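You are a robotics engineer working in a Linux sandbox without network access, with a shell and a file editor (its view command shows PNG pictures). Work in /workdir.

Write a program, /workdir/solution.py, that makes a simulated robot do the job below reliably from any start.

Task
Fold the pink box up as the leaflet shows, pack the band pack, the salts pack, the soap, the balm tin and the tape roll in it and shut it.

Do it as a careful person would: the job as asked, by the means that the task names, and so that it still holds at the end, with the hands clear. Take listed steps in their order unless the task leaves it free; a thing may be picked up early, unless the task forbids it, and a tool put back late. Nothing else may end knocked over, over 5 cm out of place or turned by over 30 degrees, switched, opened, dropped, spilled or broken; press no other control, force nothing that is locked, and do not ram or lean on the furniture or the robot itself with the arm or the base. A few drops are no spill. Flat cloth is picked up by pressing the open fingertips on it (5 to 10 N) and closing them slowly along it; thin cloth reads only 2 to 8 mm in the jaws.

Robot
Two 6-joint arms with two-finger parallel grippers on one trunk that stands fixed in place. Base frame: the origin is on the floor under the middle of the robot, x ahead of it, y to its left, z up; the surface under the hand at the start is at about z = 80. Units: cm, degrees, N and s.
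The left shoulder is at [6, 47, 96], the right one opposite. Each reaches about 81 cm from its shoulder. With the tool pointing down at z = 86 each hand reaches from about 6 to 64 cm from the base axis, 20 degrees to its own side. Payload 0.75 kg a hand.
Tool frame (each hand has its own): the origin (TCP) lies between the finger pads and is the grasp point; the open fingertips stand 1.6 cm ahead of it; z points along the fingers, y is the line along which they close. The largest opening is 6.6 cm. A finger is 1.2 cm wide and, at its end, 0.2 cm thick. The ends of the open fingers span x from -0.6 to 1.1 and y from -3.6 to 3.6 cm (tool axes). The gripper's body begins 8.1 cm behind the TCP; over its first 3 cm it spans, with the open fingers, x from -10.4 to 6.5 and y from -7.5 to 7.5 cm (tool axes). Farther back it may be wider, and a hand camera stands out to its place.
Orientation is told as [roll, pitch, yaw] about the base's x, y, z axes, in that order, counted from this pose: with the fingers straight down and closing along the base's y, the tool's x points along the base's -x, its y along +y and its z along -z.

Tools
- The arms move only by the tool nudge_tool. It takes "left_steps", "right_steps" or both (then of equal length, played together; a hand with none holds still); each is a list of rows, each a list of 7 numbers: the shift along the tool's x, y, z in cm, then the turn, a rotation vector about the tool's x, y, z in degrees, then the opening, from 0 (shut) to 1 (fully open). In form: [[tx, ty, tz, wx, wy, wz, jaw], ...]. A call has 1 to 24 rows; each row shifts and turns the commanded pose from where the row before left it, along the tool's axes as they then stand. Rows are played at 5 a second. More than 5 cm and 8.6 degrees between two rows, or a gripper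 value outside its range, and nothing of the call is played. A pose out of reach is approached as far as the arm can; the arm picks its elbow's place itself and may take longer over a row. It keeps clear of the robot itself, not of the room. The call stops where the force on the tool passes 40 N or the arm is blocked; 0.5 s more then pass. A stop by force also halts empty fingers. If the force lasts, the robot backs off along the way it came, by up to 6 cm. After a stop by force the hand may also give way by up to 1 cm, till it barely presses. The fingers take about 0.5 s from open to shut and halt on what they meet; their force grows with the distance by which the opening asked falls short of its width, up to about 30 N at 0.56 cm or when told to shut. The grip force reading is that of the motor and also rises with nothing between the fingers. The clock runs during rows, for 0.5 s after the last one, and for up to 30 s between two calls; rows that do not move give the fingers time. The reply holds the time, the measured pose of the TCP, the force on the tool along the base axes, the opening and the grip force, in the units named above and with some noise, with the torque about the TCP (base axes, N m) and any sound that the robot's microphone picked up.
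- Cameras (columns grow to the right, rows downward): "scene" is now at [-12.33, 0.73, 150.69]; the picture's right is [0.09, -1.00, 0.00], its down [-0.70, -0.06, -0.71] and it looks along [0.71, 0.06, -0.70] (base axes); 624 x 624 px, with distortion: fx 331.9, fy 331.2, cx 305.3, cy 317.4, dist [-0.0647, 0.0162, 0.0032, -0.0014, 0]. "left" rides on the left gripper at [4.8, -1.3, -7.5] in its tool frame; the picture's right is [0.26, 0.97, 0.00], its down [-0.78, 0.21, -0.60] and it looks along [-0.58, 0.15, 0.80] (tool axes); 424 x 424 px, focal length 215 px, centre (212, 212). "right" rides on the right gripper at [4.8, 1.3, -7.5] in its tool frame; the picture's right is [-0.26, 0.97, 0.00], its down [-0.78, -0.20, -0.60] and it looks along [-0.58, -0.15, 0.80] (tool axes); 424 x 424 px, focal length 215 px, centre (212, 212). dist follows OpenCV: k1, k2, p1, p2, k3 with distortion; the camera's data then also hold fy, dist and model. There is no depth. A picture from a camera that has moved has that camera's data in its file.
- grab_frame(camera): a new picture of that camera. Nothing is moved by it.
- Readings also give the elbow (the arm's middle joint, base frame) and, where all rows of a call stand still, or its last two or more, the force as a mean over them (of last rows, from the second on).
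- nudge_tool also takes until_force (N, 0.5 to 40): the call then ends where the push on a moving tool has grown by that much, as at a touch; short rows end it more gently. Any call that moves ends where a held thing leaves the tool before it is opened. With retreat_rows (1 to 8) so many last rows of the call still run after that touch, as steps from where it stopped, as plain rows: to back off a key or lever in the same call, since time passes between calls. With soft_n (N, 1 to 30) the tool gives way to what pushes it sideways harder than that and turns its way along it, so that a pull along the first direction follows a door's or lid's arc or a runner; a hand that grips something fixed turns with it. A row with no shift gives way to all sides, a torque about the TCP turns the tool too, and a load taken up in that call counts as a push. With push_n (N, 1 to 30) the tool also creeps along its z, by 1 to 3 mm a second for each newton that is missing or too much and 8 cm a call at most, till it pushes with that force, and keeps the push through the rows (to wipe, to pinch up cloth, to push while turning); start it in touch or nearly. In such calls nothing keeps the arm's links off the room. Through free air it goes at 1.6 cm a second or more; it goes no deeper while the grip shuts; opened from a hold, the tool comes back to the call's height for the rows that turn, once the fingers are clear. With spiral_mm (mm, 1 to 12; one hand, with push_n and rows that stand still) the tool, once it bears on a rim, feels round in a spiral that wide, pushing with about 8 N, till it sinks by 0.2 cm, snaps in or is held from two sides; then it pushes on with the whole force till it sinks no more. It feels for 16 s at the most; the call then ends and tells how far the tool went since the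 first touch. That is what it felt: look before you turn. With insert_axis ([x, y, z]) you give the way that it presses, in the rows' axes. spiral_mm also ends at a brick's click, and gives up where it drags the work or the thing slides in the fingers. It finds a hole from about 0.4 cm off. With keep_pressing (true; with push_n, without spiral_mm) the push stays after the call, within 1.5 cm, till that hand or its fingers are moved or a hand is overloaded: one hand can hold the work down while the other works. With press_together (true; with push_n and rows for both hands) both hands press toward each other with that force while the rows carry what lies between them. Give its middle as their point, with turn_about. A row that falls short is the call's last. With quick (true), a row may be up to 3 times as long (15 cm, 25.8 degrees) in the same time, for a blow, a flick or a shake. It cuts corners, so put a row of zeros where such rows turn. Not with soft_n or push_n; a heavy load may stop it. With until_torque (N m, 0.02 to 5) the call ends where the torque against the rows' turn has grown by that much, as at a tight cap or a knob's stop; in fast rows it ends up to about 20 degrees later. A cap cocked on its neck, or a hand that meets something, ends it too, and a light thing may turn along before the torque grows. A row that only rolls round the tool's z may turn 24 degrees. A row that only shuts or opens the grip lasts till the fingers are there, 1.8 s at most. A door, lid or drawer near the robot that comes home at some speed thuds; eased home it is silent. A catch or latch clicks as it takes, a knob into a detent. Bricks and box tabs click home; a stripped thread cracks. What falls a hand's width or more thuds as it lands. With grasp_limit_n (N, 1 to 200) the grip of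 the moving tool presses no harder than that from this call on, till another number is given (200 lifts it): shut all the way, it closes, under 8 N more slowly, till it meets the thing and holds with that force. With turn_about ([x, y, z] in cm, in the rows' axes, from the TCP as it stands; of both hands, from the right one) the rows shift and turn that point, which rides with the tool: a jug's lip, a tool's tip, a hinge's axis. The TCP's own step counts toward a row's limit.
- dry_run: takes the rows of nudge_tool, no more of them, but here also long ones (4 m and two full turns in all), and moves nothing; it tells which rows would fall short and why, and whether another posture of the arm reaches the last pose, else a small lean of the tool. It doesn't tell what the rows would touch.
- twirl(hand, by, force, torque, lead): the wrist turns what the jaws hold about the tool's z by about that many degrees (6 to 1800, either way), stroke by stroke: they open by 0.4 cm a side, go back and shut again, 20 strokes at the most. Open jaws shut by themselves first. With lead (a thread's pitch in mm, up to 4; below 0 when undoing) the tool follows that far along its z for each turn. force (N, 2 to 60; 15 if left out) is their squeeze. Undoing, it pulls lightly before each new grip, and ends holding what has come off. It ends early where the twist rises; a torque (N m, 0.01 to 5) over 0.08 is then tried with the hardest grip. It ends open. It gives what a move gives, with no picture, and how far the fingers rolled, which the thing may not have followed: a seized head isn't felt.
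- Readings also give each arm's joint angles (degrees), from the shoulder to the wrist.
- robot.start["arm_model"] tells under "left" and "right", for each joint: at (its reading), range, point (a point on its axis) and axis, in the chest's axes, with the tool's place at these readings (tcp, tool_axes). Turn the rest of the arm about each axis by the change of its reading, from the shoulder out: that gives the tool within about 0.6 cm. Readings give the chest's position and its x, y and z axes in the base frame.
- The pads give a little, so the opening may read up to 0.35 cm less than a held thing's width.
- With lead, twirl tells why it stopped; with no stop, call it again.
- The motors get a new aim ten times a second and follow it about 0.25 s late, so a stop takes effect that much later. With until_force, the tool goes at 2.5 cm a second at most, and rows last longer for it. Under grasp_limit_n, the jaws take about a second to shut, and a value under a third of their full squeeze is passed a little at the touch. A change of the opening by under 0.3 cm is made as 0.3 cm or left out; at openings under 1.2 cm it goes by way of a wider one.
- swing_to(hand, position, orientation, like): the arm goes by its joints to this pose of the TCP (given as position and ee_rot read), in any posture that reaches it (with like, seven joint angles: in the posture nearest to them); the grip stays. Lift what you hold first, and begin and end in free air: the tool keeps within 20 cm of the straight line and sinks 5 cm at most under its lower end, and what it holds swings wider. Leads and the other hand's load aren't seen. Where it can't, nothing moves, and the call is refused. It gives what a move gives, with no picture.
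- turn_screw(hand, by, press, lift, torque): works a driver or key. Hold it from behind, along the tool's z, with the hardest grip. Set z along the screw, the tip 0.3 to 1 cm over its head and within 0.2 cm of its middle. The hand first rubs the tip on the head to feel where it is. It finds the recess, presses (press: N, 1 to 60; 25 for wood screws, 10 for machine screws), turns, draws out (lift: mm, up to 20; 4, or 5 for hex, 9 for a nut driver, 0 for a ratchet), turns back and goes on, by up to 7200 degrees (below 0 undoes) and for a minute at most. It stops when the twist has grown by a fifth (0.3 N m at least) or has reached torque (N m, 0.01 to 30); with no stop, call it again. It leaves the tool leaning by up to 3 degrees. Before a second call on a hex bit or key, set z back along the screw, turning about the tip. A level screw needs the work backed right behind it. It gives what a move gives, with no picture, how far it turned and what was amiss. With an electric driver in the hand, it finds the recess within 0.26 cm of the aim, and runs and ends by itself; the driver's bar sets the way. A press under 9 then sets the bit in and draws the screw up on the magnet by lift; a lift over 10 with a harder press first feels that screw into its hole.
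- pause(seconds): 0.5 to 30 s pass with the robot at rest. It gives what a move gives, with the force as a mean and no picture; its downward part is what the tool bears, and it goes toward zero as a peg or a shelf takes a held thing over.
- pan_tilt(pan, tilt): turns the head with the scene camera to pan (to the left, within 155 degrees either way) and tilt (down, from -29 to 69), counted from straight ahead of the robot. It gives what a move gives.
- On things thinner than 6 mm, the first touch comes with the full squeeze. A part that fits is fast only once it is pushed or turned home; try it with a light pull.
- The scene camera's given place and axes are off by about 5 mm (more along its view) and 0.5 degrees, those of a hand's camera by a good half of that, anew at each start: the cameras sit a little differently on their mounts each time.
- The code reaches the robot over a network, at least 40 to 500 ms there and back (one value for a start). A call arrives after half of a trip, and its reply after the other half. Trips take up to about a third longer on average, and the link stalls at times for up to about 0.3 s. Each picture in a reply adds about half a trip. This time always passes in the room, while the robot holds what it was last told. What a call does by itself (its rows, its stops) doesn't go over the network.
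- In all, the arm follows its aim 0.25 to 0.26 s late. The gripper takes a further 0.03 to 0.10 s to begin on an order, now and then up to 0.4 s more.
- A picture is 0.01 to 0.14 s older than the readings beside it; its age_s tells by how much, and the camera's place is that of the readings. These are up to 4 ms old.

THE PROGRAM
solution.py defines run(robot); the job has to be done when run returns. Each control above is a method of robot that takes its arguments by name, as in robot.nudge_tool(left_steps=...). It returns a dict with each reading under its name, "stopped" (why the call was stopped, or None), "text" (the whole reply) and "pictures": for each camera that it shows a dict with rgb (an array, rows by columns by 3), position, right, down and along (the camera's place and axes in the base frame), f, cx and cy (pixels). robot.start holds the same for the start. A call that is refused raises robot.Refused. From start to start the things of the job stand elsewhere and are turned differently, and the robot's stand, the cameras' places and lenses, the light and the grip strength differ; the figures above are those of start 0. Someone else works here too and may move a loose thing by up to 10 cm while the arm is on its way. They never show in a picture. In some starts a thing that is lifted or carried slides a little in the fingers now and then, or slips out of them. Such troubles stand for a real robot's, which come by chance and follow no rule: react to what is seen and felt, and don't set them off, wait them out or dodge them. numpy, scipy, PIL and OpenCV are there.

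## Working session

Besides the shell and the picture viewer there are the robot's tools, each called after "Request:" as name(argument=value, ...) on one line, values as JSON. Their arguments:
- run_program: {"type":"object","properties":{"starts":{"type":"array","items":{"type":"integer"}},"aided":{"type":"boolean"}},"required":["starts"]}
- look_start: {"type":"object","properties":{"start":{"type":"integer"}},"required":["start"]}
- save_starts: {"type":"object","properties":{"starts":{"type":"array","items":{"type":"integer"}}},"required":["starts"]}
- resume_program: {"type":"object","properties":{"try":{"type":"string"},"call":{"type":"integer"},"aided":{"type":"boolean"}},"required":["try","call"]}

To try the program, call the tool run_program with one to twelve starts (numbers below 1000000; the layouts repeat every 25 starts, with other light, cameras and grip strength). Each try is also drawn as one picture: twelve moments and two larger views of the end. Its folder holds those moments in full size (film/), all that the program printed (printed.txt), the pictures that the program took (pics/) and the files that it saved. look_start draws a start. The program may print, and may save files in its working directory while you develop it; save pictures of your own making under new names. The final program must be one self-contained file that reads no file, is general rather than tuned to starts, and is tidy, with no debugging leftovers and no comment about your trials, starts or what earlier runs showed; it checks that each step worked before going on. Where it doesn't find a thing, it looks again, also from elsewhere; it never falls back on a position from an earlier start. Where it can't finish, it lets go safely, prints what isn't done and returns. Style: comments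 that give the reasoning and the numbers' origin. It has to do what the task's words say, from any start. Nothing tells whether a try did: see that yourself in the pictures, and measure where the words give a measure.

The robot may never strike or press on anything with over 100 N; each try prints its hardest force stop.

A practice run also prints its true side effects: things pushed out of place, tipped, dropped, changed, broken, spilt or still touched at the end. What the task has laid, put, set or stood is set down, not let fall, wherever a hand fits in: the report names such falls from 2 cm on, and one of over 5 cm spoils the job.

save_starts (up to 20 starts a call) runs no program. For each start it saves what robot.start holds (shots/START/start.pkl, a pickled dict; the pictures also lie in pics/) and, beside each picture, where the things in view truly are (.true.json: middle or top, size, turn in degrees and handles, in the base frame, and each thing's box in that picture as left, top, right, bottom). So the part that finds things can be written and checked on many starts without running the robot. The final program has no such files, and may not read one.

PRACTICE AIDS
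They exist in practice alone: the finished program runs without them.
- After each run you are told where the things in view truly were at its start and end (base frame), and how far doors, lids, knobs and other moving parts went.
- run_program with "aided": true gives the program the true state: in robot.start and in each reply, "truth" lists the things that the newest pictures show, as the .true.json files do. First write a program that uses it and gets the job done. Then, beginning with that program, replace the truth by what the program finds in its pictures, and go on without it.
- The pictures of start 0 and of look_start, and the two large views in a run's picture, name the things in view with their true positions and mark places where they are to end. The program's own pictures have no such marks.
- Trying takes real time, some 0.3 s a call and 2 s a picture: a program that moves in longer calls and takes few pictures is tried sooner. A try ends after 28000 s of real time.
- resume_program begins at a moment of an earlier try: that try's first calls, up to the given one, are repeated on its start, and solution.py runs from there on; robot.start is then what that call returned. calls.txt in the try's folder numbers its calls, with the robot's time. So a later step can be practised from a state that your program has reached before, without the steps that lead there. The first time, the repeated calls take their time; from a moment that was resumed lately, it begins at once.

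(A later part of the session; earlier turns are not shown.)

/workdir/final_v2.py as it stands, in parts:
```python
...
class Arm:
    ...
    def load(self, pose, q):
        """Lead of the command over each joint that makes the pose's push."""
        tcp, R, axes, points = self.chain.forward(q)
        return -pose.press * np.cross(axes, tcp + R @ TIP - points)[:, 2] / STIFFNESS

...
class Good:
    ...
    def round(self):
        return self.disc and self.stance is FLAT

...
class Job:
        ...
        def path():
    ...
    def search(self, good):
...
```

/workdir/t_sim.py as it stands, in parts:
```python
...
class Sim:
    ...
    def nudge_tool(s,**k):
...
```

```bash
cd /workdir && python3 - <<'E'
L=[l.split() for l in open('runs/111_start529/calls.txt')]
out=[];t0=0;line=''
prev=None
for l in L:
    n,t,k=int(l[0]),float(l[1]),l[3]
    if k=='grab_frame':
        if prev!='grab_frame':
            print(line); 
        line='%d@%.0f:'%(n+1,t)
    else:
        line+=' %s%.1f'%('' if k=='nudge_tool' else k[0].upper(),t-t0)
    t0=t;prev=k
print(line)
E
```

```text
 1.0 1.1 1.1 3.1
6@6: 1.6 1.1
10@10: 3.6
13@14: 1.7 2.7 1.2
18@20: 4.6
21@25: 2.6 0.8 0.9 1.3 6.7 3.1 0.8 2.7
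31@44: 2.3 0.9 1.8 7.2 1.7 6.5 3.1 0.9 2.7
42@72: 2.3 0.9 0.9 1.3 6.7 3.0 2.3 1.9
52@92: 2.3 0.9 0.9 1.2 6.7 2.9 2.7 1.7
62@111: 2.3 1.4 6.7 2.4 P10.7 2.8 1.7
71@140: 1.7 0.9 1.3 1.8 0.9 1.1 1.0 1.1 3.7
82@154: 1.6 2.1 1.3
87@159: 4.6
90@164: 2.6 0.9 1.2 3.1 4.5 P10.7 4.1 2.3
100@194: 2.8 1.0 0.8 1.3 3.5 P10.7 3.3 2.1
110@220: 6.4 3.4
114@230: 1.8 1.7 2.5 1.4 2.0
121@240: 3.7
124@244: 2.6 0.9 1.0 1.3 6.7 3.1 0.9 2.7
134@264: 2.4 0.8 1.1 1.3 6.7 3.1 1.4 2.7
144@284: 2.4 0.9 0.9 1.2 6.7 3.1 0.9 2.7
154@303: 2.3 0.9 1.2 6.7 1.3 3.1 1.8
163@321: 2.4 1.8 6.7 4.2 1.1 0.9 1.4 2.7 1.2 1.1
175@345: 2.4 0.9 0.9 1.2 6.7 2.7 P10.7 2.7 1.7
186@375: 2.3 1.0 0.9 1.3 4.8 P10.7 3.9 2.3
196@403: 2.5 1.0 0.8 1.3 3.4 P10.7 1.0 3.1 2.1 1.1 1.1
209@431: 6.2 1.6
213@440: 2.4 5.5 2.7 1.5 1.4 1.4 4.7
222@460: 5.7
225@466: 2.3 5.5 2.6 2.0 1.5 0.9 4.7
234@486: 3.3
237@490: 2.2 5.9 2.6 1.5 1.5 0.9 4.7
246@510: 5.6
249@516: 2.3 5.5 2.7 1.5 1.4 1.4 4.7
258@536: 6.3 1.9
262@544: 1.9 1.8 1.5 1.1 1.5
269@552: 4.6
272@558: 2.4 0.9 0.9 1.3 6.6 1.8 2.4 0.9 2.5
283@578: 2.5 0.9 0.8 1.3 6.7 2.0 2.8 2.3 1.6
294@599: 2.3 1.8 6.7 1.7 2.8 2.3 1.7
303@619: 2.2 0.9 0.9 1.2 2.0 1.9 1.1 1.1
313@631: 1.4 0.9 1.1 1.1 0.8 1.3 1.9 0.9 5.1
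324@646: 1.7 1.7 2.1 1.4 2.0
331@655: 4.7
334@660: 2.4 0.9 1.2 6.7 1.8 2.4 2.3 1.7
344@680: 2.3 0.9 1.2 6.9 3.2 2.5 1.7
353@699: 2.3 1.3 6.7 2.5 P3.6 2.8 1.7
362@720: 2.3 1.3 4.9 P3.6 3.9 2.3
370@739: 2.1
373@742: 2.7 0.9 1.3 6.6 3.5 2.3 1.7
382@761: 2.5 1.3 6.7 2.7 2.7 1.7
390@779: 2.5 1.2 4.9 3.2 P3.7 3.1 1.7
399@800: 5.2
402@806: 1.7 2.9 1.7
407@812: 5.9 3.5
411@822: 1.7 1.7 2.8 0.9 1.4 1.5
419@833: 5.2
422@839: 2.1 1.1 0.8 2.0 3.7
429@849: 5.8
432@855: 1.4 0.8 0.9 0.9 3.1
438@862: 1.5
440@864: 1.5
442@866: 1.4 1.1
445@868: 2.3 1.5 1.5 2.3 2.3 0.9 1.5 4.6 2.1 1.4 1.4 2.2 1.7 3.3 1.3 1.4 1.4 1.7 1.3 1.3 5.7 2.3 0.9 1.1 1.0 3.7
473@921: 1.6 1.0 0.8 3.5 1.5 4.9
481@935: 2.1 5.5 0.9 2.3 1.5 1.4 1.4
490@950: 4.8
493@956: 2.5 0.9 0.9 1.3 6.7 3.5 1.2 2.8 1.7 1.1 1.1
506@980: 2.2 0.9 1.3 6.7 4.7 3.6 2.5
515@1002: 2.3 1.2 4.4 P8.7 3.7 2.3
523@1025: 4.8
526@1030: 3.3 0.9 0.9 1.2 6.7 3.3 0.9 2.7 1.7
537@1053: 3.3 0.9 0.8 1.3 6.7 3.3 0.9 2.7 1.7
548@1075: 3.2 0.9 1.3 6.8 3.5 3.0 1.7 1.7
558@1097: 3.2 1.2 6.7 4.1 3.3 2.1 1.5
567@1120: 4.5
570@1125: 1.5 1.7 2.5 0.9 1.3 1.6
578@1135: 5.3
581@1141: 2.3 5.5 0.8 2.3 1.5 0.9 1.5
590@1156: 4.4
593@1161: 2.5 0.9 1.3 6.6 3.1 2.3 1.7
602@1180: 2.2 1.0 1.2 6.8 4.5 3.7 2.3
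611@1202: 2.2 1.0 1.2 3.9 P8.7 3.7 2.1
620@1225: 6.0 2.6
624@1234: 1.7 1.8 2.3 0.9 2.0
631@1243: 4.4
633@1248: 4.9
635@1253: 1.2 0.9 0.9 1.6 1.0 2.1 4.9
644@1266: 2.2 0.9 1.5 1.3 1.7 0.9
651@1275: 4.8
653@1280: 1.3 0.9 0.9 1.4 1.1 1.1 0.9 2.1 4.9
664@1294: 2.3 0.8 1.5 1.3 1.7 1.4
671@1304: 4.1
673@1308: 1.5 0.9 0.8 1.5 0.9 2.1 4.7
682@1321: 2.3 0.8 1.5 1.3 1.7 1.4
689@1330: 4.4
691@1334: 1.9 0.9 0.9 1.5 0.9 0.8 0.9 2.1 3.3
702@1348: 2.0 0.9 1.5 1.2 1.7 0.9
709@1356: 3.8
711@1360: 1.2 0.9 0.9 1.7 0.8 2.1 3.5
720@1372: 2.2 0.8 1.5 1.3 1.7 1.4
727@1381: 2.1
731@1384: 2.9
734@1387: 1.4 1.1 1.1 4.7
740@1396: 1.7 0.9 0.9 1.3 0.9
747@1402: 4.9 1.7 0.9 0.9 2.9 5.5 3.5 P8.7 2.1 1.3 1.3 3.7
761@1440: 6.0 1.7 0.9 1.9 1.7 1.6 1.7 1.7 1.1 4.9 5.5 3.0 3.5 3.5 1.0 1.4 P10.7 2.5 1.9
782@1497: 2.5
785@1500:
```

```bash
cd /workdir && cat > solution.py <<'E'
def run(robot):
    print(robot.start["text"][:1500])
    raise SystemExit
E
cat src/58_main.py; sed -n 80,120p src/dev_job.py; cat src/x20.py
```

```text
    # ------------------------------------------------------------ the whole job

    def let_go(self):
        """Set down what the hands carry, open them and draw them clear."""
        for arm in (self.right, self.left):
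            try:
                if any(good.handled and good.p is None and self.holds(arm, good) for good in self.goods):
                    arm.move(arm.goal.but(Z * (TABLE + 1.2 - arm.goal.tip[2])), speed=5, until_force=20)
                if arm.goal.tip[2] < TABLE + 22:
                    slack = arm.goal.but(0.5 * Z, gap=min(OPEN, arm.width + 1.5), press=0.0, squeeze=0.0)
                    arm.move(slack, speed=3, rest=2)
                    arm.move(slack.but(-7 * slack.R[:, 2]), speed=6)
                arm.grip(OPEN)
                if arm is self.right:
                    arm.travel(PARKED, TABLE + 14)
            except (Trouble, self.robot.Refused) as trouble:
                print("Letting go: %s." % trouble)

    def bring(self, x, y):
        """Set the box square at a place, unless it is there. That also rights its near side."""
        for attempt in range(2):
            off = max(abs(self.box.p[0] - x) / 1.2, abs(self.box.p[1] - y) / 1.5, abs(self.box.yaw) / 4)
            if off > 1 or attempt == 0 and self.box.angle["side-"] < 84 and not self.locked:
                self.place(x, y, 0)

    def first_side(self, x, y):
        """The near side goes first, as it makes a handle to move the blank by."""
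        tilts = range(-3, 58, 10)
        section = self.across("side-", *self.grasp_for("side-", tilts))
        # The strokes shove the blank some 3 cm away from the robot.
        if self.left.ease([section.pinning(4.5, t, 6, 0) for t in tilts]) < 0 or self.box.p[0] < x - 3:
            self.drag(x, y, self.box.yaw)
        self.fold("side-", 86, 150, 10)

    def fold_ears(self, end):
        """Ears on a side that leans in would be pushed aside by the front wall, so the side is checked first."""
        if self.box.angle["front ear" + end] < 25 and self.box.angle["side" + end] < 81:
            self.fold("side" + end, 84, 150, 10)
        for ear in ("front ear", "back ear"):
            self.fold_ear(ear + end, 62)

    def steps(self, x, y):
        """The job in the leaflet's order: what is to be done, where the box has to be, and how.

        Far panels are in reach only with the box at x = 39.5. Near ones have to lie on the
        bench, which is sure to reach as near as the blank did. The box is kept to the left
        while its front wall lies flat by the tray, and then comes within the right arm's reach.
        """
        far, near, left, right = 39.5, np.clip(x, 39.5, 44.5), max(22, y + 1.5), max(22, y - 9.5)
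        return [
            ("fold up the near side", None, lambda: self.first_side(near, left)),
            ("fold up the far side", (far, left), lambda: self.fold("side+", 86, 150, 10)),
            ("fold in the far ears", (far, left), lambda: self.fold_ears("+")),
            ("fold in the near ears", (near, left), lambda: self.fold_ears("-")),
            ("crease the front wall's top", (far, left), lambda: self.fold("inner", 68, 160)),
            ("fold up the front wall", (far, left), lambda: (self.fold("front", 38, 88), self.straighten("side+"))),
            ("roll the front wall over", (far, right), self.roll_front),
            ("square the far back ear", (far, right), lambda: self.fold_ear("back ear+", 86)),
            ("fold up the far wing", (far, right), lambda: self.fold("wing+", 93, 172, 8)),
            ("fold up the flap", (far, right), lambda: self.fold("flap", 66, 125, 3)),
            ("square the near back ear", (46.5, right), lambda: self.fold_ear("back ear-", 86)),
            ("fold up the near wing", (46.5, right), lambda: self.fold("wing-", 93, 172, 8)),
            ("pack the goods", (far + 0.5, right), lambda: self.pack_all(far + 0.5, right)),
            ("shut the lid", None, self.shut)]

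    def persist(self, what, place, action):
        """Do a step, and begin it anew if it goes wrong."""
        for _ in range(7):
            try:
                if place:
                    self.bring(*place)
                action()
                return True
            except (Trouble, self.robot.Refused) as trouble:
                print("Trying to %s: %s." % (what, trouble))
                self.let_go()
        return False
    def trace(s, text, arm=None):
        arm = arm or s.left; r = arm.reply; p, g = arm.pose(), arm.goal
        print('  ', text, 'err', (s.box.R.T @ (p.tip - g.tip)).round(1), 'w%.1f/%.1f' % (arm.width, g.gap), 'gf', r[arm.name + '_finger_force'], 'F', np.round(r[arm.name + '_force']).astype(int), (true_box(r) or [[0]])[0][:2], brief({k: v for k, v in true_angles(r).items() if abs(v - s.box.angle[k]) > 2}, 0))
        if text.startswith(('over', 'tucked', 'wall up', '240')) and (r['stopped'] or np.linalg.norm(p.tip - g.tip) > 1.3): s.snap(); s.snap('left'); s.snap('right'); cv2.imwrite('jam_%d.png' % s.robot.n, np.hstack(s.ims[-3:]))
        if text == '240' and arm.width > g.gap + 0.25: s.snap(); s.snap('left'); s.snap('right'); cv2.imwrite('jam_%d.png' % s.robot.n, np.hstack(s.ims[-3:]))
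    def end(s, n=4):
        ims = s.ims[-12:]
        while len(ims) % n: ims.append(ims[0] * 0)
        if ims: cv2.imwrite('sheet.png', np.vstack([np.hstack(ims[i:i + n]) for i in range(0, len(ims), n)]))
        pickle.dump(s.log, open('log.pkl', 'wb')); pickle.dump(s.moves, open('moves.pkl', 'wb'))
        print(' ' * 2500)
def run(robot):
    J = Dev(robot)
    try: script(J)
    except Exception:
        import traceback; print(traceback.format_exc()[-900:])
    finally: J.end()
STEPS = ['side-', 'side+', 'ears+', 'ears-', 'inner', 'front', 'roll', 'be+', 'wing+', 'flap', 'be-', 'wing-', 'packed', 'shut']
def script(J):
    first = 0
    if J.robot.start['time_s'] > 1: first = STEPS.index(J.load()) + 1
    else:
        J.find_box(); J.home = J.box.p[:2].copy()
    for label, step in list(zip(STEPS, J.steps(*J.home)))[first:STEPS.index(TO) + 1]:
        if not J.persist(*step):
            print('FAILED', label); J.snap(); return
        J.save(label)
    J.snap(); print('DONE')
```

Request:
resume_program(try="111_start529", call=306)

```text
start 529: the program ran to its end; ended at 624 s after 0 calls; force stops 0; side effects: none; picture: runs/112_start529/film.png
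truly, at the start (base frame, cm): pink box middle [51.1, 28.3, 80.1], turned -13.0 degrees; band pack middle [52.9, 1.3, 81.5], turned -87.0 degrees; pink box inside top [51.1, 28.5, 80.3], turned -13.0 degrees; salts pack middle [45.5, 1.4, 81.6], turned -94.0 degrees; soap middle [38.2, 1.3, 81.3], turned -88.0 degrees; balm tin middle [49.4, -8.6, 81.3], turned -90.0 degrees; tape roll middle [40.9, -8.6, 81.6], turned -90.0 degrees; dark goods tray middle [45.4, -3.4, 80.5], turned -90.0 degrees; pink box inner wall middle [47.5, 12.6, 80.1], turned to -0.0 degrees (shut 90.0, open 0.0); pink box left front ear middle [35.4, 20.9, 80.1], turned to -0.0 degrees (shut 90.0, open 0.0); add key middle [63.1, -5.5, 85.9], slid to -0.0 (shut 0.0, open 0.2); start key middle [63.1, -9.5, 85.9], slid to -0.0 (shut 0.0, open 0.2); clear key middle [63.1, -13.5, 85.9], slid to -0.0 (shut 0.0, open 0.2); pink box wall top middle [48.1, 15.2, 80.1], turned to -0.0 degrees (shut 90.0, open 0.0); hold timer middle [62.5, -9.5, 82.9], turned -90.0 degrees; pink box left side middle [37.8, 31.3, 80.1], turned to 0.0 degrees (shut 90.0, open 0.0)
truly, at the end (base frame, cm): pink box middle [40.2, 30.2, 80.2], turned -2.0 degrees; band pack middle [52.9, 1.3, 81.5], turned -87.0 degrees; pink box inside top [40.2, 30.4, 80.3], turned -2.0 degrees; salts pack middle [45.5, 1.4, 81.6], turned -94.0 degrees; soap middle [38.2, 1.3, 81.3], turned -88.0 degrees; balm tin middle [49.4, -8.6, 81.3], turned -90.0 degrees; tape roll middle [40.9, -8.6, 81.6], turned -90.0 degrees; pink box inner wall middle [39.6, 14.2, 80.9], turned to -0.9 degrees (shut 90.0, open 0.0); pink box wall top middle [39.7, 16.8, 80.2], turned to 14.3 degrees (shut 90.0, open 0.0); pink box front wall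 middle [39.8, 19.6, 80.2], turned to -0.0 degrees (shut 90.0, open 0.0); pink box left front ear middle [31.6, 22.1, 82.7], turned to 78.4 degrees (shut 90.0, open 0.0); pink box right front ear middle [48.9, 21.4, 83.2], turned to 76.7 degrees (shut 90.0, open 0.0); pink box left side middle [29.0, 30.7, 82.6], turned to 88.0 degrees (shut 90.0, open 0.0); dark goods tray middle [45.4, -3.4, 80.5], turned -90.0 degrees; pink box right side middle [52.0, 29.8, 82.5], turned to 75.9 degrees (shut 90.0, open 0.0); pink box left back ear middle [32.0, 39.1, 82.7], turned to 75.5 degrees (shut 90.0, open 0.0)
truly, parts that move: pink box inner wall turns from 90 (shut) to 0 (open) degrees: -0 at the start, -1.2 to 14.3 on the way, -0.9 at the end; pink box left front ear turns from 90 (shut) to 0 (open) degrees: -0 at the start, -28.3 to 145.3 on the way, 78.4 at the end; add key slides from 0 (shut) to 2 (open) mm: -0 at the start, -0 to -0 on the way, -0 at the end; start key slides from 0 (shut) to 2 (open) mm: -0 at the start, -0 to -0 on the way, -0 at the end; clear key slides from 0 (shut) to 2 (open) mm: -0 at the start, -0 to -0 on the way, -0 at the end; pink box wall top turns from 90 (shut) to 0 (open) degrees: -0 at the start, -0.1 to 38 on the way, 14.3 at the end; pink box left side turns from 90 (shut) to 0 (open) degrees: 0 at the start, 0 to 146.9 on the way, 88 at the end; pink box front wall turns from 90 (shut) to 0 (open) degrees: -0 at the start, -0.2 to 0.5 on the way, -0 at the end
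time_s: 624.0
left_position: [39.79, 15.14, 81.81]
left_ee_rot: [2.4, 2.5, -5.6]
left_force: [2.9, -0.4, 22.2]
left_ft_torque: [-0.54, 0.16, -0.06]
left_grip_width: 6.48
left_finger_force: 0.1
left_joint angles: [43.5, 34.7, 0.0, 86.5, -0.4, 62.3, 38.0]
left_elbow: [22.0, 31.91, 117.32]
right_position: [30.26, -35.1, 106.58]
right_ee_rot: [0.1, 0.2, 0.0]
right_force: [0.7, -0.5, 0.5]
right_ft_torque: [0.0, 0.19, 0.01]
right_grip_width: 6.59
right_finger_force: 0.0
right_joint angles: [26.0, -16.7, 0.0, 106.6, 0.2, 90.3, 26.0]
right_elbow: [3.4, -48.3, 126.42]
left joints allow a turn about the tool's z of: [210.0, -130.0]
chest position: [-0.03, 0.02, 96.01]
chest axes: [[1.0, 0.0, 0.0004], [0.0, 1.0, 0.0], [-0.0004, 0.0, 1.0]]
head pan, tilt: [19.3, 49.8]
```

Request:
resume_program(try="111_start529", call=307)

```text
start 529: the program ran to its end; ended at 626 s after 0 calls; force stops 1, the hardest at 150 N; side effects: kit box roll is still touched; kit box inner is still touched; picture: runs/113_start529/film.png
truly, at the start (base frame, cm): pink box middle [51.1, 28.3, 80.1], turned -13.0 degrees; band pack middle [52.9, 1.3, 81.5], turned -87.0 degrees; pink box inside top [51.1, 28.5, 80.3], turned -13.0 degrees; salts pack middle [45.5, 1.4, 81.6], turned -94.0 degrees; soap middle [38.2, 1.3, 81.3], turned -88.0 degrees; balm tin middle [49.4, -8.6, 81.3], turned -90.0 degrees; tape roll middle [40.9, -8.6, 81.6], turned -90.0 degrees; dark goods tray middle [45.4, -3.4, 80.5], turned -90.0 degrees; pink box inner wall middle [47.5, 12.6, 80.1], turned to -0.0 degrees (shut 90.0, open 0.0); pink box left front ear middle [35.4, 20.9, 80.1], turned to -0.0 degrees (shut 90.0, open 0.0); add key middle [63.1, -5.5, 85.9], slid to -0.0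 (shut 0.0, open 0.2); start key middle [63.1, -9.5, 85.9], slid to -0.0 (shut 0.0, open 0.2); clear key middle [63.1, -13.5, 85.9], slid to -0.0 (shut 0.0, open 0.2); pink box wall top middle [48.1, 15.2, 80.1], turned to -0.0 degrees (shut 90.0, open 0.0); hold timer middle [62.5, -9.5, 82.9], turned -90.0 degrees; pink box left side middle [37.8, 31.3, 80.1], turned to 0.0 degrees (shut 90.0, open 0.0)
truly, at the end (base frame, cm): pink box middle [41.1, 31.1, 80.3], turned -17.0 degrees; band pack middle [52.9, 1.3, 81.5], turned -87.0 degrees; pink box inside top [41.1, 31.3, 80.4], turned -17.0 degrees; salts pack middle [45.5, 1.4, 81.6], turned -94.0 degrees; soap middle [38.2, 1.3, 81.3], turned -88.0 degrees; balm tin middle [49.4, -8.6, 81.3], turned -90.0 degrees; tape roll middle [40.9, -8.6, 81.6], turned -90.0 degrees; pink box inner wall middle [36.4, 15.6, 80.4], turned to 0.2 degrees (shut 90.0, open 0.0); pink box wall top middle [37.2, 18.3, 80.2], turned to 7.2 degrees (shut 90.0, open 0.0); pink box front wall middle [38.0, 20.9, 80.2], turned to -3.0 degrees (shut 90.0, open 0.0); pink box right front ear middle [47.2, 20.4, 83.4], turned to 76.1 degrees (shut 90.0, open 0.0); pink box left front ear middle [30.6, 25.5, 83.0], turned to 77.7 degrees (shut 90.0, open 0.0); pink box right side middle [52.3, 27.7, 82.7], turned to 76.8 degrees (shut 90.0, open 0.0); dark goods tray middle [45.4, -3.4, 80.5], turned -90.0 degrees; pink box left side middle [30.3, 34.4, 82.7], turned to 86.5 degrees (shut 90.0, open 0.0); pink box right back ear middle [52.3, 36.8, 83.1], turned to 72.5 degrees (shut 90.0, open 0.0)
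truly, parts that move: pink box inner wall turns from 90 (shut) to 0 (open) degrees: -0 at the start, -0.9 to 0.2 on the way, 0.2 at the end; pink box left front ear turns from 90 (shut) to 0 (open) degrees: -0 at the start, -0 to 78.4 on the way, 77.7 at the end; add key slides from 0 (shut) to 2 (open) mm: -0 at the start, -0 to -0 on the way, -0 at the end; start key slides from 0 (shut) to 2 (open) mm: -0 at the start, -0 to -0 on the way, -0 at the end; clear key slides from 0 (shut) to 2 (open) mm: -0 at the start, -0 to -0 on the way, -0 at the end; pink box wall top turns from 90 (shut) to 0 (open) degrees: -0 at the start, -0 to 14.3 on the way, 7.2 at the end; pink box left side turns from 90 (shut) to 0 (open) degrees: 0 at the start, 0 to 88 on the way, 86.5 at the end; pink box front wall turns from 90 (shut) to 0 (open) degrees: -0 at the start, -3 to -0 on the way, -3 at the end
time_s: 626.0
left_position: [39.21, 14.93, 81.81]
left_ee_rot: [2.7, 2.9, -4.9]
left_force: [-1.6, 1.1, 1.6]
left_ft_torque: [0.0, -0.24, -0.07]
left_grip_width: 5.38
left_finger_force: 0.1
left_joint angles: [44.1, 34.6, 0.0, 86.7, -0.2, 62.7, 39.2]
left_elbow: [21.8, 31.71, 117.32]
right_position: [30.26, -35.11, 106.58]
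right_ee_rot: [0.1, 0.2, -0.1]
right_force: [0.7, -0.4, 0.4]
right_ft_torque: [0.0, 0.17, 0.01]
right_grip_width: 6.59
right_finger_force: 0.0
right_joint angles: [26.0, -16.7, 0.0, 106.6, 0.1, 90.3, 26.0]
right_elbow: [3.4, -48.3, 126.42]
left joints allow a turn about the tool's z of: [210.0, -130.0]
chest position: [0.0, 0.01, 96.01]
chest axes: [[1.0, 0.0, 0.0], [0.0, 1.0, 0.0001], [0.0, -0.0001, 1.0]]
head pan, tilt: [19.3, 49.8]
stops so far: 1, the hardest at 150 N
stopped in row 2 (left hand): the force on the tool passed its limit at 150 N (the readings are from after the stop); the commanded pose is now the measured one
```

```bash
cd /workdir && cp final_v2.py solution.py; python3 - <<'E'
import glob,re,pickle,os
rows=[]
nr=0
for f in sorted(glob.glob('runs/*/printed.txt')):
    r=int(f.split('/')[1][:3])
    if r<55: continue
    L=open(f).read().split('\n')
    nr+= sum('saved' in l for l in L)/14
    step='start'
    for i,l in enumerate(L):
        if l.startswith('== saved'): step=l.split()[2]
        m=re.search(r'STOP (\d+).*row (\d+).*limit at (\d+) N',l)
        if m:
            by=''
            mp=f.replace('printed.txt','moves.pkl')
            if os.path.exists(mp):
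                for mv in pickle.load(open(mp,'rb')):
                    if mv['n']>=int(m.group(1)) and not mv['ok']: by=mv['by']+' '+str(mv['k']); break
            rows.append((int(m.group(3)),f.split('/')[1],m.group(1),'row'+m.group(2),'after '+step,by,L[i-1][:90]))
print(nr,len(rows))
for r in sorted(rows,reverse=True)[:32]: print(*r)
E
```

```text
100.21428571428575 401
156 057_start21 221 row12 after ears     pinch tilt -1.9 slid 0.11 spare 0.18 amiss 0.0 err [-0.3  0.4 -0. ] w6.2/6.6 gf 10.4 F 
62 082_start119 531 row3 after ears- stroke {}    STOP 530 stopped in row 2 (left hand): the force on the tool passed its limit at 40 N (
62 082_start119 523 row4 after ears- stroke {}    STOP 522 stopped in row 1 (left hand): the force on the tool passed its limit at 45 N (
59 093_start224 828 row3 after packed press_lid {'rest': 3}    STOP 827 stopped in row 12 (left hand): the force on the tool passed its limit at 51 N 
59 082_start119 955 row3 after ears- stroke {}    STOP 954 stopped in row 2 (left hand): the force on the tool passed its limit at 40 N (
59 082_start119 822 row3 after ears- stroke {}    STOP 821 stopped in row 2 (left hand): the force on the tool passed its limit at 40 N (
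59 082_start119 647 row3 after ears- stroke {}    STOP 646 stopped in row 1 (left hand): the force on the tool passed its limit at 40 N (
59 055_start16 682 row3 after half  down 90 ([40.1, 22.5, 80.1], -2.0, 0) {'lid': 46.3, 'flap': 62.1, 'wing-': 103.0, 'wing+':
58 082_start119 856 row3 after ears- stroke {}    STOP 855 stopped in row 1 (left hand): the force on the tool passed its limit at 40 N (
58 082_start119 496 row3 after ears- stroke {}    STOP 495 stopped in row 2 (left hand): the force on the tool passed its limit at 40 N (
58 082_start119 488 row4 after ears- stroke {}    STOP 487 stopped in row 2 (left hand): the force on the tool passed its limit at 40 N (
58 081_start103 803 row1 after packed press_lid {'speed': 2}    down err [0.6 0.  2.9] w5.4/5.5 gf 1.0 F [-2  1 22] [40.5, 27.2] flap=91 top=95 lid=74 
58 079_start118 354 row11 after front roll_inner {'speed': 2, 'rest': 2}    straddled err [-0.2 -0.2  0.6] w5.2/5.1 gf 1.9 F [ 4 -2 20] [39.9, 22.8] frontE-=118 fr
58 079_start112 358 row11 after front roll_inner {'speed': 2, 'rest': 2}    straddled err [-0.1 -0.2  0.7] w5.2/5.1 gf 2.0 F [ 3 -2 20] [39.6, 21.6] frontE-=91 fro
58 055_start16 681 row6 after half  down 88 ([40.0, 22.6, 80.1], -2.0, 0) {'lid': 50.2, 'flap': 63.3, 'wing-': 103.0, 'wing+':
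57 080_start103 381 row11 after front roll_inner {'speed': 2, 'rest': 2}    straddled err [-0.1 -0.1  0.5] w5.1/5.1 gf 1.5 F [ 4 -1 18] [39.6, 28.3] frontE-=132 fr
57 080_start100 375 row12 after front roll_inner {'speed': 2, 'rest': 2}    straddled err [-0.1 -0.1  0.9] w5.2/5.1 gf 1.4 F [ 4 -1 18] [39.9, 23.0] frontE-=103 fr
57 067_start3 544 row8 after far     pinch tilt 1.0 slid 1.61 spare -3.94 amiss 0.0 err [ 0.4  0.1 -0.1] w2.1/6.6 gf 7.3 F [
56 093_start224 918 row3 after packed press_lid {'rest': 3}    STOP 917 stopped in row 12 (left hand): the force on the tool passed its limit at 48 N 
56 082_start119 814 row4 after ears- stroke {}    STOP 813 stopped in row 2 (left hand): the force on the tool passed its limit at 40 N (
56 082_start119 505 row2 after ears- stroke {} look 501 l s279/288 h80/104 box [40.3 27.7] 0.1 ([1.1 0.5]) top=1 | ERR 
56 082_start119 426 row3 after ears- stroke {} look 422 l s281/293 h80/101 box [39.8 27.6] -0.3 ([1.  0.5]) top=2 | ERR 
56 082_start119 1255 row3 after ears- stroke {} look 1251 l s280/294 h79/101 box [40.3 29.4] -0.5 ([1.1 0.4]) top=1 | ERR 
56 082_start119 1221 row3 after ears- stroke {}    STOP 1220 stopped in row 1 (left hand): the force on the tool passed its limit at 40 N 
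56 082_start119 1212 row3 after ears- stroke {} look 1208 l s282/292 h75/99 box [40.2 29.1] -0.7 ([1.1 0.4]) top=1 | ERR 
56 079_start104 853 row20 after packed push_over {'speed': 7} look 850 l s205/226 h77/86 box [41.1 21.6] -1.9 ([ 0.1 -0. ]) lid=-1 back=30 | ERR top=-6
55 093_start224 869 row3 after packed press_lid {'rest': 3}    STOP 868 stopped in row 12 (left hand): the force on the tool passed its limit at 49 N 
55 082_start119 964 row3 after ears- stroke {}    STOP 963 stopped in row 1 (left hand): the force on the tool passed its limit at 40 N (
55 082_start119 745 row3 after ears- stroke {}    STOP 744 stopped in row 2 (left hand): the force on the tool passed its limit at 40 N (
55 082_start119 611 row3 after ears- stroke {} look 607 l s276/287 h72/90 box [40.7 27.3] 0.5 ([1.1 0.5]) top=3 | ERR 
55 082_start119 363 row3 after ears- stroke {}    STOP 362 stopped in row 1 (left hand): the force on the tool passed its limit at 40 N (
54 093_start200 715 row4 after wing- pick {'speed': 5}    found soap [40.3  17.46 80.02] -21 m0.15 side 166 lean 0  err [-0.2 -0.  -0.1] w6.6/6.6
33:plain arc (l=10) + right stop breaks BACK crease w/o tipping (run 051 'raised' 657: rest b24 l10; flap unbent to 84 as tilt lagged 15).
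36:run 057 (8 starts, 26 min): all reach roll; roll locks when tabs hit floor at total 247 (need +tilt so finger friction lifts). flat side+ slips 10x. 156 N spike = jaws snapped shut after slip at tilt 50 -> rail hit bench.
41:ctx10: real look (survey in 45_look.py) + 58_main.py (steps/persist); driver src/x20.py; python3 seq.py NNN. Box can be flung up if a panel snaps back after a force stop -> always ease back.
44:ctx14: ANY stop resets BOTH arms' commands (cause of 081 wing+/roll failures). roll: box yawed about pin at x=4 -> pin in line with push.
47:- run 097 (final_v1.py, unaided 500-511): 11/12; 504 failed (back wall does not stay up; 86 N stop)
```

```bash
cd /workdir && ls runs/113_start529/pics runs/113_start529/film runs/112_start529/pics runs/112_start529/film; python3 - <<'E'
import cv2,numpy as np,glob
a=[cv2.imread(f) for f in ['runs/111_start529/pics/331_left.png','runs/111_start529/pics/341_left.png']]
b=[cv2.resize(cv2.imread('runs/%s_start529/film.png'%r)[-400:,760:1160],(424,424)) for r in ('112','113')]
for i,r in enumerate(('112','113')):
    g=glob.glob('runs/%s_start529/pics/*left.png'%r)
    if g: b[i]=cv2.imread(g[0])
cv2.imwrite('m.png',np.hstack([a[0]]+b+[a[1]]))
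E
```

```text
runs/112_start529/film:
00_0s.png
01_24s.png
02_49s.png
03_84s.png
04_109s.png
05_142s.png
06_187s.png
07_240s.png
08_314s.png
09_422s.png
10_527s.png
11_624s.png

runs/113_start529/film:
00_623s.png
01_623s.png
02_623s.png
03_623s.png
04_623s.png
05_623s.png
06_626s.png
07_626s.png
08_626s.png
09_626s.png
10_626s.png
11_626s.pngls: cannot access 'runs/113_start529/pics': No such file or directory
ls: cannot access 'runs/112_start529/pics': No such file or directory
```

View /workdir/m.png

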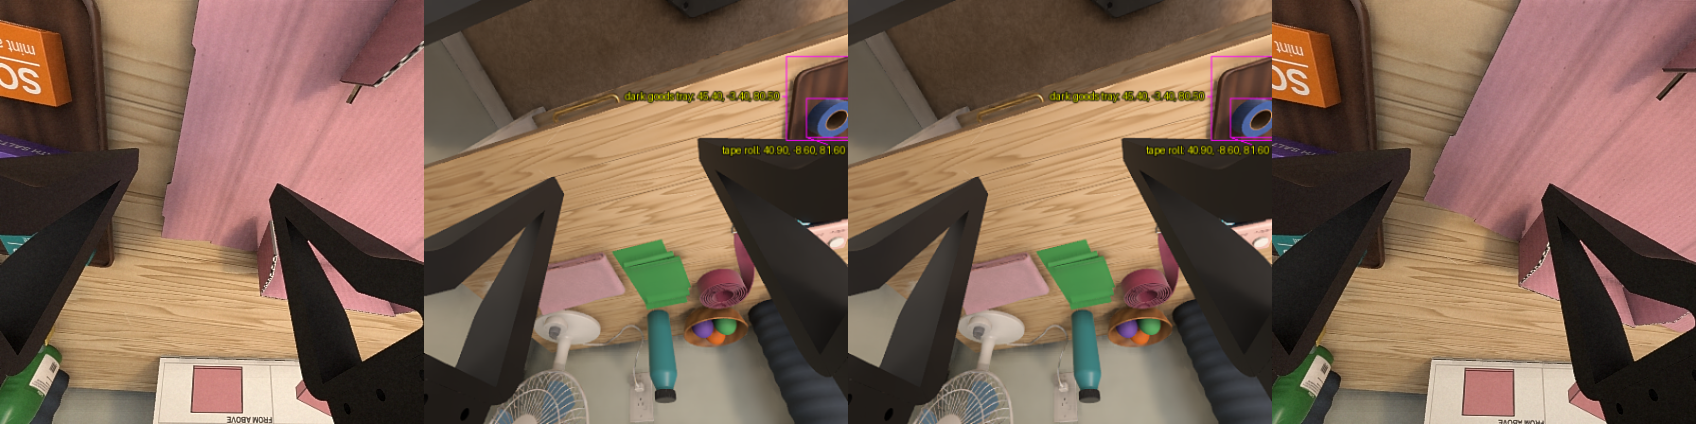

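```bash
cd /workdir && cat > solution.py <<'E'
def show(tag, r):
    t = {d['name']: d for d in r.get('truth', [])}
    g = lambda n: (t[n].get('centre'), t[n].get('now', t[n].get('yaw'))) if n in t else None
    print(tag, r['left_position'], r['left_ee_rot'], 'F', r['left_force'], 'T', r['left_ft_torque'], 'w', r['left_grip_width'], 'gf', r['left_finger_force'], g('pink box wall top'), g('pink box'), r.get('stopped'))
def run(robot):
    show('start', robot.start)
    r = robot.nudge_tool(left_steps=[[0, 0, 0.1, 0, 0, 0, 1.0]] + [[0, 0, 0, 0, 0, 0, 4.65 / 6.6]] * 5, grasp_limit_n=12)
    show('pinch', r)
    print(' ' * 100)
E
python3 - <<'E'
import glob,re,collections
c=collections.Counter();p=collections.Counter();sp=collections.defaultdict(list)
S=['side-', 'side+', 'ears+', 'ears-', 'inner', 'front', 'roll', 'be+', 'wing+', 'flap', 'be-', 'wing-', 'packed', 'shut','end']
for f in sorted(glob.glob('/workdir/runs/*/printed.txt')):
    r=int(f.split('/')[3][:3])
    if r<88: continue
    step='side-'
    for l in open(f):
        if l.startswith('== saved') and l.split()[2] in S: step=S[S.index(l.split()[2])+1]
        if 'reseat' in l: c[step]+=1
        m=re.search(r'pinch tilt (\S+) spare (\S+)',l)
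        if m: p[step]+=1; sp[step,float(m.group(1))<0.9].append(float(m.group(2)))
print(c,p)
import numpy as np
for k,v in sp.items(): print(k,len(v),np.percentile(v,[5,25,50,75,95]).round(2))
E
grep -A22 "saved ears-" runs/109_start504/printed.txt | cut -c1-200
```

```text
Counter({'flap': 21, 'side+': 17, 'side-': 9, 'inner': 9, 'wing-': 7, 'front': 1}) Counter({'inner': 70, 'side+': 49, 'side-': 41, 'flap': 34, 'front': 33, 'wing+': 25, 'wing-': 23})
('side-', True) 21 [-0.57 -0.51 -0.37 -0.25 -0.13]
('side-', False) 20 [-1.29 -1.23 -0.59 -0.49 -0.38]
('side+', True) 28 [-0.98 -0.43 -0.3  -0.13  0.03]
('side+', False) 21 [-1.13 -0.91 -0.08 -0.02  0.18]
('inner', True) 39 [-0.51 -0.23 -0.03  0.07  0.22]
('inner', False) 31 [-1.24 -0.85 -0.11  0.02  0.22]
('front', True) 12 [-0.14 -0.05  0.03  0.13  0.18]
('front', False) 21 [-1.19 -1.12 -0.18 -0.01  0.22]
('wing+', True) 12 [-0.08 -0.05 -0.04  0.04  0.1 ]
('wing+', False) 13 [-0.77 -0.04  0.13  0.16  0.24]
('flap', True) 23 [-0.55 -0.46 -0.18 -0.02  0.03]
('flap', False) 11 [-0.73 -0.26 -0.15 -0.05 -0.  ]
('wing-', True) 11 [-0.57 -0.52 -0.44 -0.38 -0.29]
('wing-', False) 12 [-1.   -0.62 -0.6  -0.46 -0.42]
== saved ears- call 262 t 484.6
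look 266 l s267/287 h71/78 box [42.9 28.9] 1.9 ([-0.2  0.1]) side-=74 | ERR 
look 273 l s235/251 h72/83 box [39.7 29.9] -0.5 ([-0.1  0.1]) side-=90 | ERR 
look 276 l s297/314 h94/118 box [39.7 29.9] -0.3 ([-0.1  0.1]) top=2 | ERR 
   pinch tilt -2.7 spare 0.17 dz -0.09 err [-0.1  0.1  0. ] w6.2/6.6 gf 9.6 F [ 0 -2 31] [39.9, 29.6] 
   stroke 0>49 press 23/14 err [-0.1  0.4 -0.4] w4.6/5.7 gf 0.1 F [-1  0 19] [39.9, 29.7] 
look 286 l s299/305 h85/109 box [39.8 29.8] -1.0 ([-0.1  0.2]) top=0 | ERR 
   pinch tilt -3.3 spare 0.06 dz -0.08 err [-0.2 -0.1  0. ] w6.1/6.6 gf 9.9 F [-4  3 24] [39.9, 29.5] 
   stroke 0>49 press 24/14 err [-0.2  0.5 -0.5] w4.3/5.6 gf 0.0 F [ 1  0 21] [40.0, 29.6] top=3
look 296 l s290/307 h88/109 box [39.9 29.7] -1.5 ([-0.1  0.2]) top=1 | ERR 
   pinch tilt -2.9 spare -0.07 dz -0.10 err [-0. -0. -0.] w6.0/6.6 gf 9.8 F [ 3 -4 30] [40.0, 29.4] 
   stroke 0>49 press 25/14 err [-0.2  0.  -0. ] w5.6/5.5 gf 5.6 F [ 3 -6 21] [40.0, 29.6] inner=14 top=35 backE+=73
look 306 l s293/303 h86/107 box [40.1 29.9] -1.9 ([-0.   0.2]) top=9 | ERR 
   pinch tilt -2.9 spare 0.08 dz -0.10 err [-0.1  0.1 -0. ] w6.1/6.6 gf 9.8 F [ 5 -7 29] [40.2, 29.5] top=12
   stroke 0>49 press 25/14 err [-0.2  0.1 -0.1] w5.6/5.6 gf 3.8 F [ 1 -6 20] [40.2, 29.6] inner=13 top=48
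look 317 l s289/304 h87/108 box [40.2 29.8] -2.5 ([-0.   0.2]) top=17 | ERR 
   pinch tilt 1.0 spare 0.05 dz -0.15 err [-0.2  0.5 -0. ] w6.1/6.6 gf 9.7 F [ 1 -3 31] [40.2, 29.6] top=20
   stroke 17>73 press 16/14 err [-0.3 -0.2 -0.1] w4.8/5.2 gf 5.8 F [-2 -8 20] [40.3, 30.3] inner=11 top=57
look 325 l s287/301 h77/102 box [40.4 31. ] -2.9 ([-0.1  0.2]) top=25 | ERR 
   pinch tilt 1.0 spare -0.11 dz -0.12 err [-0.1  0.5 -0.1] w6.0/6.6 gf 10.0 F [ 4 -5 30] [40.5, 30.8] top=27
   STOP 329 stopped in row 10 (left hand): the held thing left the tool; the commanded pose is now the measured one
   STOP 330 stopped in row 1 (left hand): the held thing left the tool; the commanded pose is now the measured one
   stroke 25>88 press 16/14 err [-0.2  0.  -0.3] w3.8/4.6 gf 0.1 F [-6 -4 17] [40.5, 31.1] inner=9 top=90 backE+=73
```

Request:
resume_program(try="111_start529", call=306, aided=true)

```text
start 529: the program ran to its end; ended at 631 s after 1 calls; force stops 0; side effects: kit box front is still touched; kit box inner is still touched; picture: runs/114_start529/film.png
truly, at the start (base frame, cm): pink box middle [51.1, 28.3, 80.1], turned -13.0 degrees; band pack middle [52.9, 1.3, 81.5], turned -87.0 degrees; pink box inside top [51.1, 28.5, 80.3], turned -13.0 degrees; salts pack middle [45.5, 1.4, 81.6], turned -94.0 degrees; soap middle [38.2, 1.3, 81.3], turned -88.0 degrees; balm tin middle [49.4, -8.6, 81.3], turned -90.0 degrees; tape roll middle [40.9, -8.6, 81.6], turned -90.0 degrees; dark goods tray middle [45.4, -3.4, 80.5], turned -90.0 degrees; pink box inner wall middle [47.5, 12.6, 80.1], turned to -0.0 degrees (shut 90.0, open 0.0); pink box left front ear middle [35.4, 20.9, 80.1], turned to -0.0 degrees (shut 90.0, open 0.0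); add key middle [63.1, -5.5, 85.9], slid to -0.0 (shut 0.0, open 0.2); start key middle [63.1, -9.5, 85.9], slid to -0.0 (shut 0.0, open 0.2); clear key middle [63.1, -13.5, 85.9], slid to -0.0 (shut 0.0, open 0.2); pink box wall top middle [48.1, 15.2, 80.1], turned to -0.0 degrees (shut 90.0, open 0.0); hold timer middle [62.5, -9.5, 82.9], turned -90.0 degrees; pink box left side middle [37.8, 31.3, 80.1], turned to 0.0 degrees (shut 90.0, open 0.0)
truly, at the end (base frame, cm): pink box middle [40.2, 29.9, 80.2], turned -2.0 degrees; band pack middle [52.9, 1.3, 81.5], turned -87.0 degrees; pink box inside top [40.2, 30.1, 80.3], turned -2.0 degrees; salts pack middle [45.5, 1.4, 81.6], turned -94.0 degrees; soap middle [38.2, 1.3, 81.3], turned -88.0 degrees; balm tin middle [49.4, -8.6, 81.3], turned -90.0 degrees; tape roll middle [40.9, -8.6, 81.6], turned -90.0 degrees; pink box inner wall middle [39.6, 13.9, 80.9], turned to -0.8 degrees (shut 90.0, open 0.0); pink box wall top middle [39.7, 16.6, 80.2], turned to 14.3 degrees (shut 90.0, open 0.0); pink box front wall middle [39.8, 19.3, 80.1], turned to -0.1 degrees (shut 90.0, open 0.0); pink box left front ear middle [31.5, 21.8, 82.7], turned to 78.4 degrees (shut 90.0, open 0.0); pink box right front ear middle [48.9, 21.1, 83.2], turned to 76.7 degrees (shut 90.0, open 0.0); dark goods tray middle [45.4, -3.4, 80.5], turned -90.0 degrees; pink box left side middle [29.0, 30.4, 82.6], turned to 88.0 degrees (shut 90.0, open 0.0); pink box right side middle [51.9, 29.5, 82.5], turned to 75.9 degrees (shut 90.0, open 0.0); pink box left back ear middle [31.9, 38.8, 82.7], turned to 75.5 degrees (shut 90.0, open 0.0)
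truly, parts that move: pink box inner wall turns from 90 (shut) to 0 (open) degrees: -0 at the start, -0.9 to -0 on the way, -0.8 at the end; pink box left front ear turns from 90 (shut) to 0 (open) degrees: -0 at the start, -0 to 78.4 on the way, 78.4 at the end; add key slides from 0 (shut) to 2 (open) mm: -0 at the start, -0 to -0 on the way, -0 at the end; start key slides from 0 (shut) to 2 (open) mm: -0 at the start, -0 to -0 on the way, -0 at the end; clear key slides from 0 (shut) to 2 (open) mm: -0 at the start, -0 to -0 on the way, -0 at the end; pink box wall top turns from 90 (shut) to 0 (open) degrees: -0 at the start, -0 to 14.3 on the way, 14.3 at the end; pink box left side turns from 90 (shut) to 0 (open) degrees: 0 at the start, 0 to 88 on the way, 88 at the end; pink box front wall turns from 90 (shut) to 0 (open) degrees: -0 at the start, -0.1 to -0 on the way, -0.1 at the end
start [39.79, 15.14, 81.81] [2.4, 2.5, -5.6] F [2.9, -0.4, 22.2] T [-0.54, 0.16, -0.06] w 6.48 gf 0.1 ([39.7, 16.8, 80.2], 14.3) ([40.2, 30.2, 80.2], -2.0) None
pinch [39.75, 14.89, 81.77] [2.1, 2.1, -5.5] F [-0.7, -0.8, 19.2] T [0.38, -0.04, -0.02] w 5.62 gf 9.4 ([39.7, 16.6, 80.2], 14.3) ([40.2, 29.9, 80.2], -2.0) None
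```

```bash
cd /workdir && cat > solution.py <<'E'
def show(tag, r):
    t = {d['name']: d for d in r.get('truth', [])}
    g = lambda n: (t[n].get('centre'), t[n].get('now', t[n].get('yaw'))) if n in t else None
    print(tag, r['left_position'], r['left_ee_rot'], 'F', r['left_force'], 'w', r['left_grip_width'], 'gf', r['left_finger_force'], g('pink box wall top'), g('pink box'), r.get('stopped'))
def run(robot):
    r = robot.nudge_tool(left_steps=[[0, 0, 0.25, 0, 0, 0, 1.0]] + [[0, 0, 0, 0, 0, 0, 4.65 / 6.6]] * 5, grasp_limit_n=12)
    show('pinch', r)
    for n in (13, 14, 16, 18):
        if r['stopped']: break
        r = robot.nudge_tool(left_steps=[[0, 0, 0, 0, 0, 0, 4.65 / 6.6]] * 5, grasp_limit_n=n)
        show(n, r)
    print(' ' * 100)
E
```

```text
(no output)
```

Request:
resume_program(try="111_start529", call=306, aided=true)

```text
start 529: the program ran to its end; ended at 638 s after 5 calls; force stops 0; side effects: kit box front is still touched; kit box inner is still touched; picture: runs/115_start529/film.png
truly, at the start (base frame, cm): pink box middle [51.1, 28.3, 80.1], turned -13.0 degrees; band pack middle [52.9, 1.3, 81.5], turned -87.0 degrees; pink box inside top [51.1, 28.5, 80.3], turned -13.0 degrees; salts pack middle [45.5, 1.4, 81.6], turned -94.0 degrees; soap middle [38.2, 1.3, 81.3], turned -88.0 degrees; balm tin middle [49.4, -8.6, 81.3], turned -90.0 degrees; tape roll middle [40.9, -8.6, 81.6], turned -90.0 degrees; dark goods tray middle [45.4, -3.4, 80.5], turned -90.0 degrees; pink box inner wall middle [47.5, 12.6, 80.1], turned to -0.0 degrees (shut 90.0, open 0.0); pink box left front ear middle [35.4, 20.9, 80.1], turned to -0.0 degrees (shut 90.0, open 0.0); add key middle [63.1, -5.5, 85.9], slid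 to -0.0 (shut 0.0, open 0.2); start key middle [63.1, -9.5, 85.9], slid to -0.0 (shut 0.0, open 0.2); clear key middle [63.1, -13.5, 85.9], slid to -0.0 (shut 0.0, open 0.2); pink box wall top middle [48.1, 15.2, 80.1], turned to -0.0 degrees (shut 90.0, open 0.0); hold timer middle [62.5, -9.5, 82.9], turned -90.0 degrees; pink box left side middle [37.8, 31.3, 80.1], turned to 0.0 degrees (shut 90.0, open 0.0)
truly, at the end (base frame, cm): pink box middle [40.2, 29.9, 80.2], turned -2.0 degrees; band pack middle [52.9, 1.3, 81.5], turned -87.0 degrees; pink box inside top [40.2, 30.1, 80.3], turned -2.0 degrees; salts pack middle [45.5, 1.4, 81.6], turned -94.0 degrees; soap middle [38.2, 1.3, 81.3], turned -88.0 degrees; balm tin middle [49.4, -8.6, 81.3], turned -90.0 degrees; tape roll middle [40.9, -8.6, 81.6], turned -90.0 degrees; pink box inner wall middle [39.6, 13.9, 80.9], turned to -0.8 degrees (shut 90.0, open 0.0); pink box wall top middle [39.7, 16.5, 80.2], turned to 14.3 degrees (shut 90.0, open 0.0); pink box front wall middle [39.8, 19.3, 80.1], turned to -0.1 degrees (shut 90.0, open 0.0); pink box left front ear middle [31.5, 21.8, 82.7], turned to 78.3 degrees (shut 90.0, open 0.0); pink box right front ear middle [48.9, 21.1, 83.2], turned to 76.7 degrees (shut 90.0, open 0.0); dark goods tray middle [45.4, -3.4, 80.5], turned -90.0 degrees; pink box left side middle [29.0, 30.4, 82.6], turned to 88.0 degrees (shut 90.0, open 0.0); pink box right side middle [52.0, 29.5, 82.5], turned to 75.9 degrees (shut 90.0, open 0.0); pink box left back ear middle [32.0, 38.8, 82.7], turned to 75.5 degrees (shut 90.0, open 0.0)
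truly, parts that move: pink box inner wall turns from 90 (shut) to 0 (open) degrees: -0 at the start, -0.9 to -0 on the way, -0.8 at the end; pink box left front ear turns from 90 (shut) to 0 (open) degrees: -0 at the start, -0 to 78.4 on the way, 78.3 at the end; add key slides from 0 (shut) to 2 (open) mm: -0 at the start, -0 to -0 on the way, -0 at the end; start key slides from 0 (shut) to 2 (open) mm: -0 at the start, -0 to -0 on the way, -0 at the end; clear key slides from 0 (shut) to 2 (open) mm: -0 at the start, -0 to -0 on the way, -0 at the end; pink box wall top turns from 90 (shut) to 0 (open) degrees: -0 at the start, -0 to 14.3 on the way, 14.3 at the end; pink box left side turns from 90 (shut) to 0 (open) degrees: 0 at the start, 0 to 88 on the way, 88 at the end; pink box front wall turns from 90 (shut) to 0 (open) degrees: -0 at the start, -0.1 to -0 on the way, -0.1 at the end
pinch [39.76, 14.89, 81.77] [2.1, 2.1, -5.6] F [1.5, -1.7, 21.7] w 5.66 gf 9.4 ([39.7, 16.5, 80.2], 14.3) ([40.2, 29.9, 80.2], -2.0) None
13 [39.76, 14.89, 81.77] [2.1, 2.1, -5.6] F [2.6, -1.3, 22.4] w 5.65 gf 12.2 ([39.7, 16.5, 80.2], 14.3) ([40.2, 29.9, 80.2], -2.0) None
14 [39.76, 14.89, 81.77] [2.1, 2.1, -5.6] F [1.9, -2.0, 21.6] w 5.65 gf 12.9 ([39.7, 16.5, 80.2], 14.3) ([40.2, 29.9, 80.2], -2.0) None
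16 [39.76, 14.89, 81.77] [2.1, 2.1, -5.6] F [2.1, -1.3, 22.8] w 5.65 gf 16.2 ([39.7, 16.5, 80.2], 14.3) ([40.2, 29.9, 80.2], -2.0) None
18 [39.76, 14.89, 81.77] [2.1, 2.1, -5.6] F [0.8, -2.5, 22.2] w 5.63 gf 16.3 ([39.7, 16.5, 80.2], 14.3) ([40.2, 29.9, 80.2], -2.0) None
```

```bash
cd /workdir && cat > solution.py <<'E'
import numpy as np
def top(r):
    t = {d['name']: d for d in r.get('truth', [])}
    return t['pink box wall top']['centre'][1], t['pink box wall top']['now'], t['pink box']['yaw']
def run(robot):
    rng = np.random.default_rng(1)
    y0 = top(robot.start)[0]; r = robot.start; shift = 0; dz = 0; jaw = 1
    for i in range(36):
        off = [0, -0.15, -0.3, -0.45, -0.6, -0.8][i % 6]
        r = robot.nudge_tool(left_steps=[[0, 0, -1.5, 0, 0, 0, jaw], [0, 0, -1.5 - dz, 0, 0, 0, jaw], [0, 0, -2, 0, 0, 0, 1], [0, 0, 0, 0, 0, 0, 1]])
        want = top(r)[0] - y0 + off
        r = robot.nudge_tool(left_steps=[[0, want - shift, 1, 0, 0, 0, 1]] + [[0, 0, 1, 0, 0, 0, 1]] * 4); shift = want
        rel = r['left_position'][1] + r['left_grip_width'] / 2 - top(r)[0]; F0 = r['left_force'][2]
        if r['stopped']: print('down', r['stopped']); break
        dz = rng.uniform(-0.2, 0.5)
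        r = robot.nudge_tool(left_steps=[[0, 0, dz, 0, 0, 0, 1.0]] + [[0, 0, 0, 0, 0, 0, 4.65 / 6.6]] * 5, grasp_limit_n=12)
        print(i, 'off %.2f dz %.2f rel %.2f > %.2f' % (off, dz, rel, r['left_position'][1] + r['left_grip_width'] / 2 - top(r)[0]), 'F', F0, r['left_force'], 'w', r['left_grip_width'], top(r), r['left_ee_rot'][0], (r['stopped'] or '')[:80])
        jaw = r['left_grip_width'] / 6.6
        if r['stopped']: break
    print(' ' * 100)
E
```

```text
(no output)
```

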